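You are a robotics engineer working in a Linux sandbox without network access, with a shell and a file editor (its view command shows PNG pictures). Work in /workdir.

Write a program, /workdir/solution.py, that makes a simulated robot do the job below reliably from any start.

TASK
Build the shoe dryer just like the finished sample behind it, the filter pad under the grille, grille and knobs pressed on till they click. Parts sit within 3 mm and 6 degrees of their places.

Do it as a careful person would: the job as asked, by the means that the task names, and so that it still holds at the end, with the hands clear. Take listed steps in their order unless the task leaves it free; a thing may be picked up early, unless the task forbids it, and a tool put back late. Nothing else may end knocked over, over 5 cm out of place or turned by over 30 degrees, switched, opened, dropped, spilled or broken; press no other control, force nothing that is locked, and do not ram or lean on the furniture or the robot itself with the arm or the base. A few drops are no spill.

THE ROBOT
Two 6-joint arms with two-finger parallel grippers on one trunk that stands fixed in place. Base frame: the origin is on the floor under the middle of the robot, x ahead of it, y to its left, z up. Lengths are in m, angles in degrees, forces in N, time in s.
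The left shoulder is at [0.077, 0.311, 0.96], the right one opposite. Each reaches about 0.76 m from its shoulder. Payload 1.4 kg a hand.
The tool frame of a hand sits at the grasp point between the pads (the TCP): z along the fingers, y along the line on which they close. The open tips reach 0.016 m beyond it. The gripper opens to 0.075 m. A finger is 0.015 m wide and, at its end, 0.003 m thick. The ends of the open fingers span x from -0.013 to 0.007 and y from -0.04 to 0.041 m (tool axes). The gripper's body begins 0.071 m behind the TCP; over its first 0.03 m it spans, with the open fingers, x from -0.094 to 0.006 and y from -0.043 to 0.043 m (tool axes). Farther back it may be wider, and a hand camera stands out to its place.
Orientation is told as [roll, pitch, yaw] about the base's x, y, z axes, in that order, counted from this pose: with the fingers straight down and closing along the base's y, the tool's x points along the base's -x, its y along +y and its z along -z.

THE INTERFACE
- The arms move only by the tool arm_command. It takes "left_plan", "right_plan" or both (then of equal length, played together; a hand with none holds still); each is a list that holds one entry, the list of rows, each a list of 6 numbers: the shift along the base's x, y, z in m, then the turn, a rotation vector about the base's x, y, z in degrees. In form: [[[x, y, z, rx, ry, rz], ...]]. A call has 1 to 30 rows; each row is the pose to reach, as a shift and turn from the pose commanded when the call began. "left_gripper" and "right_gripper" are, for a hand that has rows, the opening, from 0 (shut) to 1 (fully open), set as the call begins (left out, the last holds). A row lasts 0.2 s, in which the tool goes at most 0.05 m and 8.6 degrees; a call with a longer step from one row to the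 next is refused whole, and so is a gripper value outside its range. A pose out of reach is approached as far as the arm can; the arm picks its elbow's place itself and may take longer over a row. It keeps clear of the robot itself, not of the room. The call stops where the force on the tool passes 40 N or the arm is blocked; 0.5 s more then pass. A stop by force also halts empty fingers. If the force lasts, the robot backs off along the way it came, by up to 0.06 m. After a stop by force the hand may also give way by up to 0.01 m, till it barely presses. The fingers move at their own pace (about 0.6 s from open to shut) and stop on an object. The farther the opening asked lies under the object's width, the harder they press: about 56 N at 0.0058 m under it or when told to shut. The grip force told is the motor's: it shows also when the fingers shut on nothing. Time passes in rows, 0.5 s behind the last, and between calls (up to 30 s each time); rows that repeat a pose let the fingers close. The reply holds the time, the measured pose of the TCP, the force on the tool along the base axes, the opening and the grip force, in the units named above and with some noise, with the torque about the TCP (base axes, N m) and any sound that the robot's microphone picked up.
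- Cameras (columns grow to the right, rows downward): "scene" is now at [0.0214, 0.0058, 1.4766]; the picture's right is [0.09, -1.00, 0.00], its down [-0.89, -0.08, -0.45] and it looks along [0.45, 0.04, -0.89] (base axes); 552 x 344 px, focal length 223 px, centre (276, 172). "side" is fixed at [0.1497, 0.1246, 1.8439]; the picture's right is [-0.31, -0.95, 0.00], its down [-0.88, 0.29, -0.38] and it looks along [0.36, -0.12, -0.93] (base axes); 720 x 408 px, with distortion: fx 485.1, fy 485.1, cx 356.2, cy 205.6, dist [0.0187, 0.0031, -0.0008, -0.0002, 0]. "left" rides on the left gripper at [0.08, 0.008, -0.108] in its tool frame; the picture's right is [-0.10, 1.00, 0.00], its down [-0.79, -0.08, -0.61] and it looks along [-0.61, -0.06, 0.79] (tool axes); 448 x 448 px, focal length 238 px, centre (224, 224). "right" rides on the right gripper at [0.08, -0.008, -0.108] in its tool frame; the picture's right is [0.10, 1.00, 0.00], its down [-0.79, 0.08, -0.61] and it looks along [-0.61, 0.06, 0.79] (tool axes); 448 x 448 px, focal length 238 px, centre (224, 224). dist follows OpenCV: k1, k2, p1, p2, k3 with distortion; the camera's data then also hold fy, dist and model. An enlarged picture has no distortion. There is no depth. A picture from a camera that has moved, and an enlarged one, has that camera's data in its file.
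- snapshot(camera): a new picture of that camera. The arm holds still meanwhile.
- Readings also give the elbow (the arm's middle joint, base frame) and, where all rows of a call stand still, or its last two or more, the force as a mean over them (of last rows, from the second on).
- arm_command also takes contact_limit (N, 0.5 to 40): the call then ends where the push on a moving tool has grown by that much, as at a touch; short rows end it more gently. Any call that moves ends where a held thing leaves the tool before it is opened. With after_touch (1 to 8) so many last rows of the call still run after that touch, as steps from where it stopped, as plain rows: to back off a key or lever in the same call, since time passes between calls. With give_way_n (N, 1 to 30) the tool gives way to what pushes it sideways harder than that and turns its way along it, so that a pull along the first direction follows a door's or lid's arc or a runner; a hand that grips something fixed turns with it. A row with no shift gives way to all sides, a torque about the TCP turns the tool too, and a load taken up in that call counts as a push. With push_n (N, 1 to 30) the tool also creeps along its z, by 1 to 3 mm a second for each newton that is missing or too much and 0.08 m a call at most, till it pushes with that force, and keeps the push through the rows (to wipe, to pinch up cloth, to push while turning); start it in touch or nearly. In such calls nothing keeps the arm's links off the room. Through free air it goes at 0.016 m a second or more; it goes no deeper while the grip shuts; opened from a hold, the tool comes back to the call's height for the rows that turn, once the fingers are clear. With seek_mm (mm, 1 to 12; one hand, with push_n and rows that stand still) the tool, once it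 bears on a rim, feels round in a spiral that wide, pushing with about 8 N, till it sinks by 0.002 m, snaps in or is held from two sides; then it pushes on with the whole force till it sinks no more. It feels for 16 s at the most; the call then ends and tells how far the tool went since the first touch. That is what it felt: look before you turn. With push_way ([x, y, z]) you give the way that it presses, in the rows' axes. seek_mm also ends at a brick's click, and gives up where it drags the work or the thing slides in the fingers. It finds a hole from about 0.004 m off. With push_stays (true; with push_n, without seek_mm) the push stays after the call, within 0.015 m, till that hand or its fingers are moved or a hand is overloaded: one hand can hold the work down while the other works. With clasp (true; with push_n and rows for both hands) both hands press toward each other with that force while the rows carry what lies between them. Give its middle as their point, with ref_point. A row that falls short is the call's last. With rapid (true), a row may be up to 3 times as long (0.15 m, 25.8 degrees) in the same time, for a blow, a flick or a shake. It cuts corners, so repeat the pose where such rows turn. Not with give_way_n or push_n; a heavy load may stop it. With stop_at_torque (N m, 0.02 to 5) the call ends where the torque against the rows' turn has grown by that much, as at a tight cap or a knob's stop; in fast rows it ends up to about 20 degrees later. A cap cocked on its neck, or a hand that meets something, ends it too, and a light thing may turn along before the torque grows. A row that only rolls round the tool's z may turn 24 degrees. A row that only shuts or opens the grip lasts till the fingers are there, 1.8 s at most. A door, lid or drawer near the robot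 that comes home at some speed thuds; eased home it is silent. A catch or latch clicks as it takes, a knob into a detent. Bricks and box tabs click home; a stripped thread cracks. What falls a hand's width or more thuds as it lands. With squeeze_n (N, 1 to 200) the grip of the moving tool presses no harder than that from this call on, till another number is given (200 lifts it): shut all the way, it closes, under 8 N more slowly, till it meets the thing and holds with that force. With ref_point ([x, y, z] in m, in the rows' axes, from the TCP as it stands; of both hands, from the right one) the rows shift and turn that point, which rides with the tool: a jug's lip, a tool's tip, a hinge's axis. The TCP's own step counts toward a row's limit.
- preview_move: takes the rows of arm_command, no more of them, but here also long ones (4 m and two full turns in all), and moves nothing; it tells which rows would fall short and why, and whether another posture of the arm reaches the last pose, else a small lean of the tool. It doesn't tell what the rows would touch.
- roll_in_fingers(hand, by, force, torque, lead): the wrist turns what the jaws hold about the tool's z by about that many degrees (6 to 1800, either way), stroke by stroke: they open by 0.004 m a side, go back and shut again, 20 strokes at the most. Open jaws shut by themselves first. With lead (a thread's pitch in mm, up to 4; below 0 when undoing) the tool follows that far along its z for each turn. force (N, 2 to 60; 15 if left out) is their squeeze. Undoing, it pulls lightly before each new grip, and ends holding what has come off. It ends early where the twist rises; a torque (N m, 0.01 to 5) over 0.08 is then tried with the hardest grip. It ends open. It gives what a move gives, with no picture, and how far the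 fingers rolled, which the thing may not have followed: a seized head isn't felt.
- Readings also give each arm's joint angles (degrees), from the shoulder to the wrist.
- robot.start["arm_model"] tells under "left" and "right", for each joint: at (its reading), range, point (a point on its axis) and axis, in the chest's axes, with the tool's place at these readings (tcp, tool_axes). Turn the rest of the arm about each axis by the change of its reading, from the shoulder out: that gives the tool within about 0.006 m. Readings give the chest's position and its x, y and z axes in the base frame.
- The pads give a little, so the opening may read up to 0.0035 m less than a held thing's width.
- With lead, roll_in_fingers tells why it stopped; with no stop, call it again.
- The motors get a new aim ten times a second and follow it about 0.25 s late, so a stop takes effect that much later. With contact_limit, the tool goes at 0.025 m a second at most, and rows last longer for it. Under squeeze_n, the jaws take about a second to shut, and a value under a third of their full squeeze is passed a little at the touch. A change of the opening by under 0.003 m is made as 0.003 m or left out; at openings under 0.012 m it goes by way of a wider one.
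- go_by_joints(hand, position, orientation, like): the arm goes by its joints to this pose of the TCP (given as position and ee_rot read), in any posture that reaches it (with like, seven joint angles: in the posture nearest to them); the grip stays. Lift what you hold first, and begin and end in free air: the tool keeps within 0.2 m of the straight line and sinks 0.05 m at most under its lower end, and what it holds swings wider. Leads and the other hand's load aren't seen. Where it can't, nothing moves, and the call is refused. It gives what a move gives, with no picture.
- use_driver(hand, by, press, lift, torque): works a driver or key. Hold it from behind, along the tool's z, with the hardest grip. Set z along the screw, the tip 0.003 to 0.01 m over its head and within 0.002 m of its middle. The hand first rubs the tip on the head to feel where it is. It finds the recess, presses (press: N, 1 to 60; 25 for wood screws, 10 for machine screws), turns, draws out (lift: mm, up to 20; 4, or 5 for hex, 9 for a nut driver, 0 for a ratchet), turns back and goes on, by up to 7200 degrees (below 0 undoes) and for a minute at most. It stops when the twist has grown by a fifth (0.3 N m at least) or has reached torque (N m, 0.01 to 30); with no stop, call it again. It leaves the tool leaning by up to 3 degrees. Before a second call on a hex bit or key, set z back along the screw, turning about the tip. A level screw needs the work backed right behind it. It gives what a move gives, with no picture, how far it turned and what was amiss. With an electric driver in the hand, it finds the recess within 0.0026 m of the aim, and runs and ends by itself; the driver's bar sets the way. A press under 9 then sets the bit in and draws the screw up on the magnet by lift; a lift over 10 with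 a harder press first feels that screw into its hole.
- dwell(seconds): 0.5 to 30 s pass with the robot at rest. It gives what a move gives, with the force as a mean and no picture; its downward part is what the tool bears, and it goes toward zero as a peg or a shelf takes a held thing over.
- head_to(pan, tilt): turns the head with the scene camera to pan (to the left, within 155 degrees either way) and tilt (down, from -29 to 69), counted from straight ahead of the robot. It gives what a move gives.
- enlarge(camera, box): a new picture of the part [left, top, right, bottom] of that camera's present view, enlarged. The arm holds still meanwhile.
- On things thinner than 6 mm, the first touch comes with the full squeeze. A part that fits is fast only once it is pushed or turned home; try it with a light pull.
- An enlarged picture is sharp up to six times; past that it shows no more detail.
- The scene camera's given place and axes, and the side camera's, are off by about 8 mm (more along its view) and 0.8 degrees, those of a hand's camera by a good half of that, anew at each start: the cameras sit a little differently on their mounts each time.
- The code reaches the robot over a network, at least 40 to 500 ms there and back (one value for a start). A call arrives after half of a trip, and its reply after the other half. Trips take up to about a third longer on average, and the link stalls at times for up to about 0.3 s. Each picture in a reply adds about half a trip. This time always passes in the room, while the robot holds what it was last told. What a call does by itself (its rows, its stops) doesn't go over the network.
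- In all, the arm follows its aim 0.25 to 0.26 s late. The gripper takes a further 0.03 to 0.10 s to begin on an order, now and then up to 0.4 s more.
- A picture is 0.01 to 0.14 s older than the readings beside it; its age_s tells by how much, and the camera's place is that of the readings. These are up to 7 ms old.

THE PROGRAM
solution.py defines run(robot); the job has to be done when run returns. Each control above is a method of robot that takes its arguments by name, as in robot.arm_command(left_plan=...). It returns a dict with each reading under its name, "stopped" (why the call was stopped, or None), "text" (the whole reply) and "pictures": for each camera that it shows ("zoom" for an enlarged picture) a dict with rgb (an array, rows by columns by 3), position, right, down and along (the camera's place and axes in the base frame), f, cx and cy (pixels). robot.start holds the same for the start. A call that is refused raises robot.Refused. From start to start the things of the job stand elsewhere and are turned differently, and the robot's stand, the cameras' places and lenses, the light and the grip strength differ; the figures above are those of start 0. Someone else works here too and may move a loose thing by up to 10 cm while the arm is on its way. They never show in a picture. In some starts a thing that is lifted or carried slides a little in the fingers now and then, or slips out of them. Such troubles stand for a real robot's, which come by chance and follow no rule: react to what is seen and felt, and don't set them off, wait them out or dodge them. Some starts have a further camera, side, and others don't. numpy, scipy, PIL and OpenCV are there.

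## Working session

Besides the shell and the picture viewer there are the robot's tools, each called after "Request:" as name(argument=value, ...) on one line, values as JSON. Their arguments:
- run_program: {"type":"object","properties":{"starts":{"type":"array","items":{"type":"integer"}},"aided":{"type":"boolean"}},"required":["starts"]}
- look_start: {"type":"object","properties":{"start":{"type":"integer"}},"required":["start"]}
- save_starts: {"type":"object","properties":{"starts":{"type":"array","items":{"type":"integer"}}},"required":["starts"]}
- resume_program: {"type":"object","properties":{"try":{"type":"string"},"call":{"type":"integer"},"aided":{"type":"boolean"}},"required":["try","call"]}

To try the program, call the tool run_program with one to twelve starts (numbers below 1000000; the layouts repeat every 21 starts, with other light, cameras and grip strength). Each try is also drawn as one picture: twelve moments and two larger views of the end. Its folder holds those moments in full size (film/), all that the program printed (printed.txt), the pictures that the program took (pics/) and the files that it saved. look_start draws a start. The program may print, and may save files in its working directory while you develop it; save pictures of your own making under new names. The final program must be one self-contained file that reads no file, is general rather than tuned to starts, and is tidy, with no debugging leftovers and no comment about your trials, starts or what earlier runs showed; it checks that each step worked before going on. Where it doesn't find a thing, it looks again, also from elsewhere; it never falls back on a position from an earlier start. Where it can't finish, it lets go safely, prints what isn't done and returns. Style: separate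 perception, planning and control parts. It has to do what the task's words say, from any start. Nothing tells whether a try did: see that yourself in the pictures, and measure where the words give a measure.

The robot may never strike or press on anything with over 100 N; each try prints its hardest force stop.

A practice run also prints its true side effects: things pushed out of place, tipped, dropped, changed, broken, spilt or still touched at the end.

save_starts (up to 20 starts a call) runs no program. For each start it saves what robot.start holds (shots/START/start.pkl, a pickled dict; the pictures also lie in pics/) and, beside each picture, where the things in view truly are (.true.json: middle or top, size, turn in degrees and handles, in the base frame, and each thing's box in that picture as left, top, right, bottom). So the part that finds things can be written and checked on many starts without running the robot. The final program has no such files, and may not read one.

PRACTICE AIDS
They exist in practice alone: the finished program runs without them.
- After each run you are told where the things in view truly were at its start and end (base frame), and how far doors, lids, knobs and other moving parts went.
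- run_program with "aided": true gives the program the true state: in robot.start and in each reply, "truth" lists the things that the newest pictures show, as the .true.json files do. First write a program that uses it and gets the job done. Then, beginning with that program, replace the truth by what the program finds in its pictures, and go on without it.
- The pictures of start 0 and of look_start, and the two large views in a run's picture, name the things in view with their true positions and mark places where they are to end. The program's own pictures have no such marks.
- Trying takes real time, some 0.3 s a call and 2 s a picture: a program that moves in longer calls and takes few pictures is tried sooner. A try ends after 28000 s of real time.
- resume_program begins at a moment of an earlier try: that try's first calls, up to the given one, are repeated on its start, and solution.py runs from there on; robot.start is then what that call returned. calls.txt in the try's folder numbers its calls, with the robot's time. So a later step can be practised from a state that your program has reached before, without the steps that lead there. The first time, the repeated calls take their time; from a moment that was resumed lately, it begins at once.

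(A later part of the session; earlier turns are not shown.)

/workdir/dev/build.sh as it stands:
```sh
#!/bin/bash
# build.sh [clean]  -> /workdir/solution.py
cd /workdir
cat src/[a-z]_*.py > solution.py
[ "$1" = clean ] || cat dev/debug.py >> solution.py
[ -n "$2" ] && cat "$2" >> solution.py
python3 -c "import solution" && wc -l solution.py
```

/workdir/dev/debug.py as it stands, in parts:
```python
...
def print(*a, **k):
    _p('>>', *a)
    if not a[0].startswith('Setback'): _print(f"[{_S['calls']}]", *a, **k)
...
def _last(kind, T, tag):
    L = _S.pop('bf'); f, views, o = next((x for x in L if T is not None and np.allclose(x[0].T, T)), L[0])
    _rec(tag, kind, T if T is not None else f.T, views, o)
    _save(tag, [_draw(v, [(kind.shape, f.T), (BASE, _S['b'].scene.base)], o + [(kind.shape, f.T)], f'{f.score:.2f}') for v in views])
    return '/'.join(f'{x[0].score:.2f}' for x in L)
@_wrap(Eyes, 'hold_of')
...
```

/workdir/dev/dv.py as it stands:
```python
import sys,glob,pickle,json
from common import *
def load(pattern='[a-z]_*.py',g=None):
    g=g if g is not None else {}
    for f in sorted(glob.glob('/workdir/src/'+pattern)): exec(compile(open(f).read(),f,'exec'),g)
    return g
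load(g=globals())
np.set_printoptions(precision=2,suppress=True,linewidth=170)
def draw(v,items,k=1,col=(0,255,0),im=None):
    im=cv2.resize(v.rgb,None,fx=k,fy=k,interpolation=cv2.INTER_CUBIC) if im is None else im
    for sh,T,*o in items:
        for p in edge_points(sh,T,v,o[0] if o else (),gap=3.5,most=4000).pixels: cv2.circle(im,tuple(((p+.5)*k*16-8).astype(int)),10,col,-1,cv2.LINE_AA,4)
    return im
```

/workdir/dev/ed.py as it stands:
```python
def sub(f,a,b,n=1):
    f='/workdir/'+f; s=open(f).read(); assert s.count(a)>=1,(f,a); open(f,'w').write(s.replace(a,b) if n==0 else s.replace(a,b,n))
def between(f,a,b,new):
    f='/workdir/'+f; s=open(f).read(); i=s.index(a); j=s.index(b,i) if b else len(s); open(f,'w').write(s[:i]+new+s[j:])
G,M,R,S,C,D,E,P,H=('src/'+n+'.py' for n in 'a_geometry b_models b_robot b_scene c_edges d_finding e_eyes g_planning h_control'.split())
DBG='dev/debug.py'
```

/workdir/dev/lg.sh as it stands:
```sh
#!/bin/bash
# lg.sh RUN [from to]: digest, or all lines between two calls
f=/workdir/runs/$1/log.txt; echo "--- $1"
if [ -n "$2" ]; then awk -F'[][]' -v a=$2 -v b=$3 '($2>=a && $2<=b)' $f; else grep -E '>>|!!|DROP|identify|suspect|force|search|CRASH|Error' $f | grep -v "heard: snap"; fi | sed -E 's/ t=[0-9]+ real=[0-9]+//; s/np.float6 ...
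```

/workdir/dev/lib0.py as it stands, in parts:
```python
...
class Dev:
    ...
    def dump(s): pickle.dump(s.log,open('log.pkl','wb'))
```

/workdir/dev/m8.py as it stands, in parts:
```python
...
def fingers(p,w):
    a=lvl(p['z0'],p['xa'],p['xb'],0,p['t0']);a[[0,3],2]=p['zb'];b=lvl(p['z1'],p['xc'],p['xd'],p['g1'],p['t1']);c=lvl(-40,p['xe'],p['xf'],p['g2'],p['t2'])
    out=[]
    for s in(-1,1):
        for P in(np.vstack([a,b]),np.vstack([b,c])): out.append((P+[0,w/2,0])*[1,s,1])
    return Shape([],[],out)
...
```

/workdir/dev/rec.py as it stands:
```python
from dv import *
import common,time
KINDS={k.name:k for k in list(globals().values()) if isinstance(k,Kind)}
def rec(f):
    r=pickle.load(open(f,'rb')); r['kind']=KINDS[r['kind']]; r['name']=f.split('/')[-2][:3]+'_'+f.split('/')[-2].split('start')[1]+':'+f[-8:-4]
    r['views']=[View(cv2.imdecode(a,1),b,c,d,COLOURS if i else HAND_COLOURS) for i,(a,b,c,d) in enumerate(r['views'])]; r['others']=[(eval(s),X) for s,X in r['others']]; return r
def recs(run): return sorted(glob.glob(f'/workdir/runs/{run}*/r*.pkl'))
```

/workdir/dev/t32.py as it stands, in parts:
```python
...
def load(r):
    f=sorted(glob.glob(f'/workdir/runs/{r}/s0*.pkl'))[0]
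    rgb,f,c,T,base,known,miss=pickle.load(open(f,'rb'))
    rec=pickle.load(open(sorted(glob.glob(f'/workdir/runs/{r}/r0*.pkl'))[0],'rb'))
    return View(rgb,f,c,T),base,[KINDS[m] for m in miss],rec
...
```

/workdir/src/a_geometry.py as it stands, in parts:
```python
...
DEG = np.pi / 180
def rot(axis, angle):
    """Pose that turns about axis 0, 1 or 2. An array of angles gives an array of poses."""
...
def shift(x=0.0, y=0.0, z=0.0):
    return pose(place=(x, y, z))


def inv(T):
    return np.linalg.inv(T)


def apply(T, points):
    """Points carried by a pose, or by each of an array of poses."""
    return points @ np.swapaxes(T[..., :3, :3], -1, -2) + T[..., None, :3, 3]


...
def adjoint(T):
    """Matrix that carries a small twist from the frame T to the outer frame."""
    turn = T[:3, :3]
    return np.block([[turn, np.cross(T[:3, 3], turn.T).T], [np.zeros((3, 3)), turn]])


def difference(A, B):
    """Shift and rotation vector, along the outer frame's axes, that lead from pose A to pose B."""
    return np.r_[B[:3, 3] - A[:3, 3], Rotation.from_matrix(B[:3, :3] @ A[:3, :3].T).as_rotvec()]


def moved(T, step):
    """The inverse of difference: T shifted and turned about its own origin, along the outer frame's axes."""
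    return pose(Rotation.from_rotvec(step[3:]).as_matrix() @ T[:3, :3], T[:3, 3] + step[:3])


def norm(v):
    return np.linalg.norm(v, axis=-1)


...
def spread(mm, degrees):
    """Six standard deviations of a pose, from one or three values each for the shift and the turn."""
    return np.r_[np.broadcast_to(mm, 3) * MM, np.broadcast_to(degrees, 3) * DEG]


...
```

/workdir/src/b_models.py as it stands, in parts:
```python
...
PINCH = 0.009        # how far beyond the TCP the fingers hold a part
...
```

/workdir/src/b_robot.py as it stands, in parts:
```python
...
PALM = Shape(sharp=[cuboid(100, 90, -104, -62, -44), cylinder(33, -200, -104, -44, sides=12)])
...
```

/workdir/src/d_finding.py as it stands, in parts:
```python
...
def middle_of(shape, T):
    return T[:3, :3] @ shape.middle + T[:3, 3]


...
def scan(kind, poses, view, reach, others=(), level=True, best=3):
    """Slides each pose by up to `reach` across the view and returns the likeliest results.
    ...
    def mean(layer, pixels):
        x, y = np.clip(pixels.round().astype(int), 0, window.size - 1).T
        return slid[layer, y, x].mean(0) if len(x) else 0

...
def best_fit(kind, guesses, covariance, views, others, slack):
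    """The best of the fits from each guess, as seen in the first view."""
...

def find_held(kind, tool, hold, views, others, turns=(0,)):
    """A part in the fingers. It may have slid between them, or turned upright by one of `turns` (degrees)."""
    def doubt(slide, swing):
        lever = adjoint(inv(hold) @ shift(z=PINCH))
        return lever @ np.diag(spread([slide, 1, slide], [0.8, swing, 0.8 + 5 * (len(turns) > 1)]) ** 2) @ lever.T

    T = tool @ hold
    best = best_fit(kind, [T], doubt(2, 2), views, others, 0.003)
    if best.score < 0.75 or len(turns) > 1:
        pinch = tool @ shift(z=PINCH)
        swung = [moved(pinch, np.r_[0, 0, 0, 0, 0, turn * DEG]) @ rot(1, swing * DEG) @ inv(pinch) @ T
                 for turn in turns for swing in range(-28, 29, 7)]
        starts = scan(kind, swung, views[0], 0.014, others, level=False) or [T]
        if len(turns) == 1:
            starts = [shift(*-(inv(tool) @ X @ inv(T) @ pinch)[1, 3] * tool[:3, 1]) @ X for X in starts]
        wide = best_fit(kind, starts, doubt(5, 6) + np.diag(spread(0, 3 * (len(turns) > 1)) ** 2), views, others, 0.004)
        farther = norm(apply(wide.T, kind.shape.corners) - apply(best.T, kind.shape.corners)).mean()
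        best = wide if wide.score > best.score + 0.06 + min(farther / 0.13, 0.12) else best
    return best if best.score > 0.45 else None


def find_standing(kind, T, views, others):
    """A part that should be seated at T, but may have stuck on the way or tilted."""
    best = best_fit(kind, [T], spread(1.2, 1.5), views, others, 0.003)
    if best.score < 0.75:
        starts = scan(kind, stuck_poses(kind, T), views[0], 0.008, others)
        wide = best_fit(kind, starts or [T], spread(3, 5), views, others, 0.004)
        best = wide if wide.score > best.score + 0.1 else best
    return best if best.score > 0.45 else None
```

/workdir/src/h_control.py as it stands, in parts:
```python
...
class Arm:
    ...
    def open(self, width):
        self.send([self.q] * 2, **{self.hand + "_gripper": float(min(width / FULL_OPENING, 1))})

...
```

View /workdir/v/a.png

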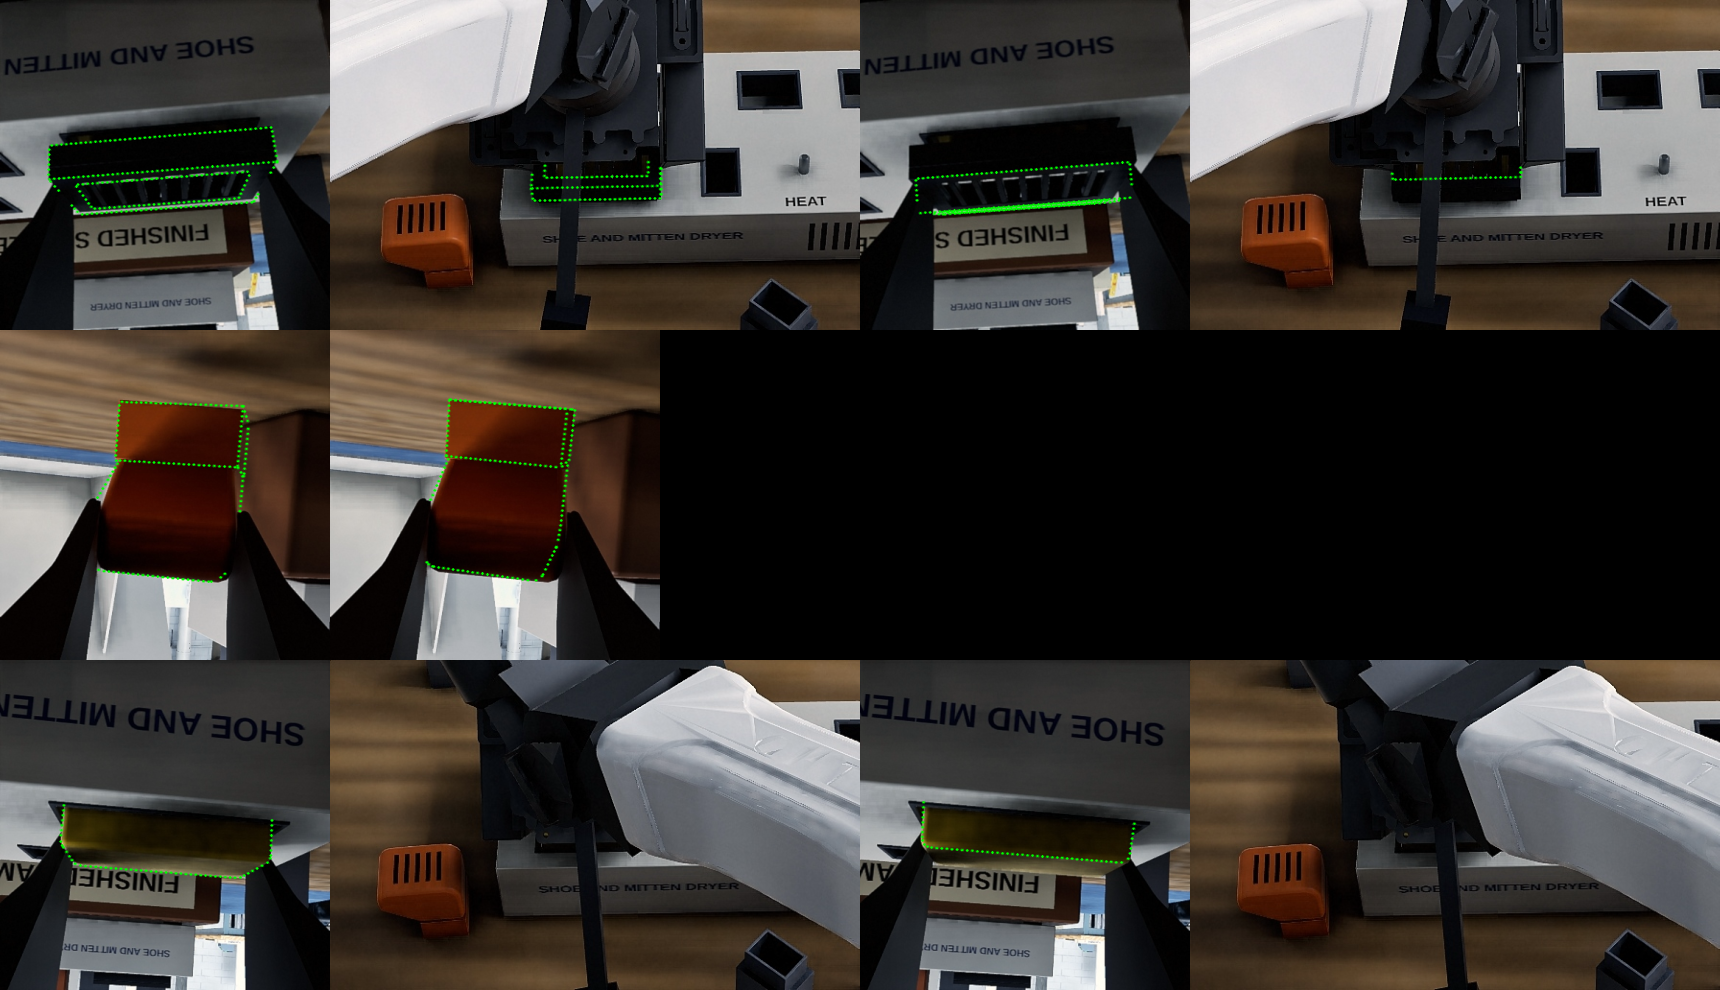

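```bash
cd /workdir/dev && cat > t68.py <<'EOF'
from rec import *
np.set_printoptions(precision=1,suppress=True,linewidth=200)
def held(r):
    kind,hold,views,others=r['kind'],r['hold'],r['views'],r['others']
    tool=[X for s,X in others if s is PALM][0]
    def doubt(slide, swing):
        lever = adjoint(inv(hold) @ shift(z=PINCH))
        return lever @ np.diag(spread([slide, 1, slide], [0.8, swing, 0.8]) ** 2) @ lever.T
    T=tool@hold; pinch=tool@shift(z=PINCH)
    b=best_fit(kind,[T],doubt(2,2),views,others,0.003)
    if b.score>0.82: return
    swung=[pinch@rot(1,s*DEG)@inv(pinch)@T for s in range(-28,29,7)]
    starts=scan(kind,swung,views[0],0.014,others,level=False,best=9) or [T]
    starts=[shift(*-(inv(tool) @ X @ inv(T) @ pinch)[1, 3] * tool[:3, 1]) @ X for X in starts]
    pin=inv(hold)@shift(z=PINCH)
    d=lambda X:(difference(hold@pin,inv(tool)@X@pin)/spread(1,1))[[0,2,4]].round(1)
    fs=[best_fit(kind,[X],doubt(5,6),views,others,0.004) for X in starts]
    def err(X):
        ts=[t for t in r['truth'] or () if t['name']==kind.name]
        if not ts or r.get('W') is None: return None
        c=apply(r['W'],middle_of(kind.shape,X)[None])[0]; t=min(ts,key=lambda t:norm(np.array(t['centre'])-c))
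        return np.r_[((c-t['centre'])*1000).round(1), round(np.degrees(np.arccos(min(abs(X[2,2]),1)))-min(t['tilt'],180-t['tilt']))]
    return r['name'],r['tag'],kind.name,[(f.score,norm(apply(f.T,kind.shape.corners)-apply(b.T,kind.shape.corners)).mean(),norm(difference(b.T,f.T)[3:]),d(f.T),err(f.T)) for f in [b]+fs]
out=[]
for run in sys.argv[2:]:
    for f in recs(run):
        try:
            raw=pickle.load(open(f,'rb'))
            if raw['tag'] in('hold','seat') and raw.get('hold') is not None:
                x=held(rec(f))
                if x: out.append(x)
        except Exception as e: print(f,repr(e)[:60])
pickle.dump(out,open(sys.argv[1],'wb'));print(len(out))
EOF
(OMP_NUM_THREADS=1 timeout 570 python3 t68.py /tmp/h1.pkl 039 027 > /tmp/a.txt 2>&1 & OMP_NUM_THREADS=1 timeout 570 python3 t68.py /tmp/h2.pkl 031 030 > /tmp/b.txt 2>&1; wait); tail -n 3 /tmp/a.txt /tmp/b.txt
cat > t70.py <<'EOF'
import pickle,numpy as np
np.set_printoptions(precision=1,suppress=True,linewidth=200)
L=pickle.load(open('/tmp/h1.pkl','rb'))+pickle.load(open('/tmp/h2.pkl','rb'))
def old(F):
    if F[0][0]>=.75: return F[0]
    w=max(F[1:4],key=lambda f:f[0]); return w if w[0]>F[0][0]+.06+min(w[1]/.13,.12) else F[0]
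def new(F):
    if F[0][0]>=.8: return F[0]
    return max(F,key=lambda f:f[0]-(f is not F[0])*(.06+min(f[1]/.13+(np.degrees(f[2])/30)**2,.19)))
for n,tag,k,F in L:
    a,b=old(F),new(F)
    if max(a[1],b[1])>.003 and not (n.startswith('039_66') and k=='shoe nozzle'): print(n,tag,k[-6:],'%.2f %.2f %.2f'%(F[0][0],a[0],b[0]),a[3],b[3],'|',F[0][4],a[4],b[4], '' if abs(a[3]-b[3]).max()<2 else 'DIFF')
EOF
python3 t70.py
```

```text
==> /tmp/a.txt <==
482

==> /tmp/b.txt <==
529
039_56:0109 seat er pad 0.66 0.77 0.66 [ 2.5  3.1 11.7] [-0.1 -0.   0.1] | [-0.7  0.2  0.5 -1. ] [-1.7  0.2 -2.8 10. ] [-0.7  0.2  0.5 -1. ] DIFF
039_56:0266 hold  block 0.70 0.83 0.70 [-2.2  4.3  9.8] [ 0.1  0.9 -0.3] | [0.1 0.  0.1 0. ] [ 1.8  0.7 -1.2 10. ] [0.1 0.  0.1 0. ] DIFF
039_68:0065 hold er pad 0.72 0.72 0.85 [ 0.4 -1.3 -0. ] [ 2.2 -3.9  0.7] | [-2.8 -3.4 -0.1  2. ] [-2.8 -3.4 -0.1  2. ] [-5.3 -1.8  1.2  2. ] DIFF
039_69:0363 hold nozzle 0.72 0.91 0.90 [1.6 0.2 0.5] [1.6 0.3 0.8] | [ 0.9 -2.7  1.8  5. ] [ 2.2 -2.8  0.3  0. ] [ 2.3 -2.9  0.3  0. ] 
039_69:0477 seat g duct 0.75 0.75 0.88 [0.2 0.4 0. ] [ 1.9  2.3 -1.7] | [ 0.9  0.1  2.7 -2. ] [ 0.9  0.1  2.7 -2. ] [0.8 0.1 0.4 0. ] 
039_72:0231 hold  block 0.68 0.84 0.84 [-2.5 -1.7  2.8] [-2.5 -1.7  2.8] | [ 8.6 -7.8 -4.8  2. ] [ 3.3 -3.4 -0.4  2. ] [ 3.3 -3.4 -0.4  2. ] 
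027_32:0339 hold t duct 0.58 0.90 0.90 [-1.1 -2.3 -0.1] [-1.1 -2.3 -0.1] | [ 3.2 -4.  -1.2  3. ] [ 2.7 -3.4  1.1  0. ] [ 2.7 -3.4  1.1  0. ] 
027_35:0176 seat t knob 0.59 0.73 0.74 [ 0. -0.  0.] [ 0. -0. -0.] | [ 2.6 -1.  -1.9  7. ] [ 0.7 -0.5 -0.1  0. ] [ 0.7 -0.6 -0.1  0. ] 
027_4:0609 seat nozzle 0.43 0.85 0.85 [4.1 4.3 2.5] [4.1 4.3 2.5] | [ 4.3 -0.2  3.3  2. ] [1.1 0.3 0.7 0. ] [1.1 0.3 0.7 0. ] 
031_46:0463 hold g duct 0.51 0.77 0.77 [-2.3 -1.2 -0.3] [-2.3 -1.2 -0.3] | [-1.5 -0.6 -3.8  4. ] [-1.3 -0.7 -0.9  0. ] [-1.3 -0.7 -0.9  0. ] 
031_47:0329 hold t duct 0.58 0.82 0.83 [-1.5 -1.8  0.3] [-1.2 -2.  -0.2] | [ 0.8 -0.3 -1.8  0. ] [ 0.9 -0.3  1.3  1. ] [ 0.7 -0.3  1.4  0. ] 
031_47:0644 seat nozzle 0.42 0.79 0.79 [ 5.9  4.8 -8. ] [ 5.9  4.8 -8. ] | [ 4.   3.3 10.1 -8. ] [ 3.6  3.1  0.8 -1. ] [ 3.6  3.1  0.8 -1. ] 
030_35:0358 hold g duct 0.49 0.77 0.77 [ 0.8  7.4 -0.7] [ 0.8  7.4 -0.7] | [ 0.7 -1.7  8.3  0. ] [ 0.5 -1.8  0.4  0. ] [ 0.5 -1.8  0.4  0. ] 
030_35:0453 seat t duct 0.65 0.84 0.85 [1.9 2.7 0.4] [ 2.2  2.6 -0.1] | [-0.5  0.3  3.4  1. ] [ 1.2  0.5 -0.4  0. ] [ 1.   0.5 -0.5 -1. ] 
030_35:0686 seat nozzle 0.41 0.72 0.72 [ 4.9  4.2 -3.5] [ 4.9  4.2 -3.5] | [ 0.3  0.2  6.6 -4. ] [ 1.2  0.3 -0.3 -1. ] [ 1.2  0.3 -0.3 -1. ] 
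030_35:0711 hold nozzle 0.21 0.40 0.40 [-4.5  5.3  4.8] [-4.5  5.3  4.8] | [-3.7  5.7  0.3 -1. ] [ 2.6  2.9 -0.5  4. ] [ 2.6  2.9 -0.5  4. ] 
030_52:0057 hold er pad 0.77 0.77 0.91 [ 0.3 -1.6 -0.6] [ 1.2 -3.9  3.2] | [-1.1 -0.4  0.5  1. ] [-1.1 -0.4  0.5  1. ] [-0.4 -2.4  2.6  3. ] DIFF
030_55:0337 seat t duct 0.64 0.86 0.86 [ 1.9  3.7 -0.8] [ 1.9  3.7 -0.9] | [-0.5  0.4  4.1  2. ] [ 0.7  0.3 -0.2  0. ] [ 0.6  0.3 -0.2  0. ] 
```

```bash
cd /workdir/dev && cat > e1.py <<'EOF'
from ed import *
between(D,'def find_held','def find_standing','''def find_held(kind, tool, hold, views, others, turns=(0,)):
    """A part in the fingers. It may have slid between them, or turned upright by one of `turns` (degrees)."""
    def doubt(slide, swing):
        lever = adjoint(inv(hold) @ shift(z=PINCH))
        return lever @ np.diag(spread([slide, 1, slide], [0.8, swing, 0.8 + 5 * askew]) ** 2) @ lever.T

    def merit(finding):
        """The farther a finding lies from the believed hold, the better it has to fit."""
        way = norm(apply(finding.T, kind.shape.corners) - apply(near.T, kind.shape.corners)).mean()
        swing = difference(near.T, finding.T)[3:] @ tool[:3, 1]
        return finding.score - 0.06 * (finding is not near) - min(way / 0.13, 0.12) - min(swing ** 2 / 0.27, 0.1)

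    T, pinch, askew = tool @ hold, tool @ shift(z=PINCH), len(turns) > 1
    best = near = best_fit(kind, [T], doubt(2, 2), views, others, 0.003)
    if near.score < 0.75 or askew:
        swung = [moved(pinch, np.r_[0, 0, 0, 0, 0, turn * DEG]) @ rot(1, swing * DEG) @ inv(pinch) @ T
                 for turn in turns for swing in range(-28, 29, 7)]
        starts = scan(kind, swung, views[0], 0.014, others, level=False, best=9)
        if not askew:
            starts = [shift(*-(inv(tool) @ X @ inv(T) @ pinch)[1, 3] * tool[:3, 1]) @ X for X in starts]
        wide = doubt(5, 6) + np.diag(spread(0, 3 * askew) ** 2)
        best = max([near] + [best_fit(kind, [X], wide, views, others, 0.004) for X in starts], key=merit)
    return best if best.score > 0.45 else None


''')
sub(DBG,"return '/'.join(f'{x[0].score:.2f}' for x in L)","return f'{L[0][0].score:.2f}' + (f'/{max(x[0].score for x in L[1:]):.2f}' if L[1:] else '')")
EOF
python3 e1.py && ./build.sh && W=200 ./lg.sh 039_start68 100 200
```

```text
2708 solution.py
--- 039_start68
[102] look 0.95 moved [0.9 -1.4 -0.1 0.1 0.1 -0.3] e[1. 0.8 1.1] t0 tool err [1.3 -1.1 0.4 0.2 0.1 -0.3]
[105] hold 0.78 [0.6 0.2 -0.4 0.2 -0. 0.3] w 0.0433
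[109] seat 0.72/0.75 [-4.5 -1.3 32.4 -0.7 0.1 0.3] dhold [-0. 0.1 -0.2 0.] e[0.8 0.8 0.3] t1
[116] seat 0.73/0.66 [1.2 -2. 6.5 0.2 0.2 0.] dhold [0.1 0. -0. -0.1] e[0.5 1. 0.4] t0
[123] seat 0.72/0.62 [1.1 1.3 5.7 -0.3 0.2 -0.3] dhold [-0.1 -0. 0.1 -0.] e[0.4 4.3 -0.4] t0
[131] seat 0.70/0.56 [0.4 -1.9 8.8 0.2 0.1 -0.] dhold [0.1 -0. -0.2 0.1] e[0.7 0. 0.7] t0
[142] !! [] stopped in row 5 (right hand): the arm was blocked; the commanded pose is now the measured one
[142] >> Setback: the right arm was stopped (stopped in row 5 (right hand): the arm was blocked; the commanded pose is now the measured one).
[143] lower 8.8 20:7.4/4,2N 31:7.6/7,1N 43:8.3/9,2N 54:9.2/12,6N 66:10.0/14,7N 77:9.8/18,6N 89:10.3/19,8N 101:11.0/21,10N 112:11.3/25,11N 123:11.6/28,13N 15:7.6/2,2N False [8.3 5.]
[147] seat 0.55/0.51 [-3.4 -3.4 4.4 -1.4 0.8 0.3] dhold [1. -0. 0.1 -0.] e[0.9 2.7 -1.7] t4
[155] seat 0.53/0.70 [0.2 -3.2 10.3 -1.9 0.5 0.2] dhold [-1.1 0. -0.5 2.3] e[0.5 0. 0.2] t2
[160] seat 0.68/0.55 [0.4 -1.4 5.7 0.1 0.6 -0.] dhold [-0.1 -0.1 0.2 0.] e[0.7 0.6 0.6] t0
[166] !! ['heard: snap'] None
[168] lower 5.7 13:4.3/4,0N 25:4.9/6,4N 36:5.3/8,8N 47:6.0/11,6N 58:6.8/14,11N 70:7.3/18,13N 13:5.4/4,2N 10:5.6/1,0N True [-1. 2.6]
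[173] left 0.81 [0. 0. 0.3 0.3 -0.1 0.] dhold False e[0.3 -0. 0.2] t0
[179] == heat knob left seat cost 2.5 w 28 tilt 40>40 from [477.6 231.5 737.2] to [535.8 -117.8 788.2]
[182] look 0.81 moved [-2.3 0.3 -0.2 0.1 0. 0.2] e[-1.8 0. -0.2] t0 tool err 
[185] look 0.65 moved [0.3 2.1 -0.1 0.1 0.2 0.3] e[-1.5 2.1 -0.3] t0 tool err [-0.1 1.9 -1. -0. -0.2 0.1]
[188] hold 0.79 [-0.7 -0.2 0.6 -0.3 0.1 0.3] w 0.0266
[192] seat 0.75 [0.7 1.8 42.3 0.4 -0.4 -0.4] dhold [0.2 0. -0.4 0.] e[-0.1 -0.3 0.3] t0
[199] seat 0.74/0.74 [-1.5 0.5 12. -0. -0. -0.4] dhold [-0. -0. -0. 0.] e[-0.2 0.5 0.] t0
```

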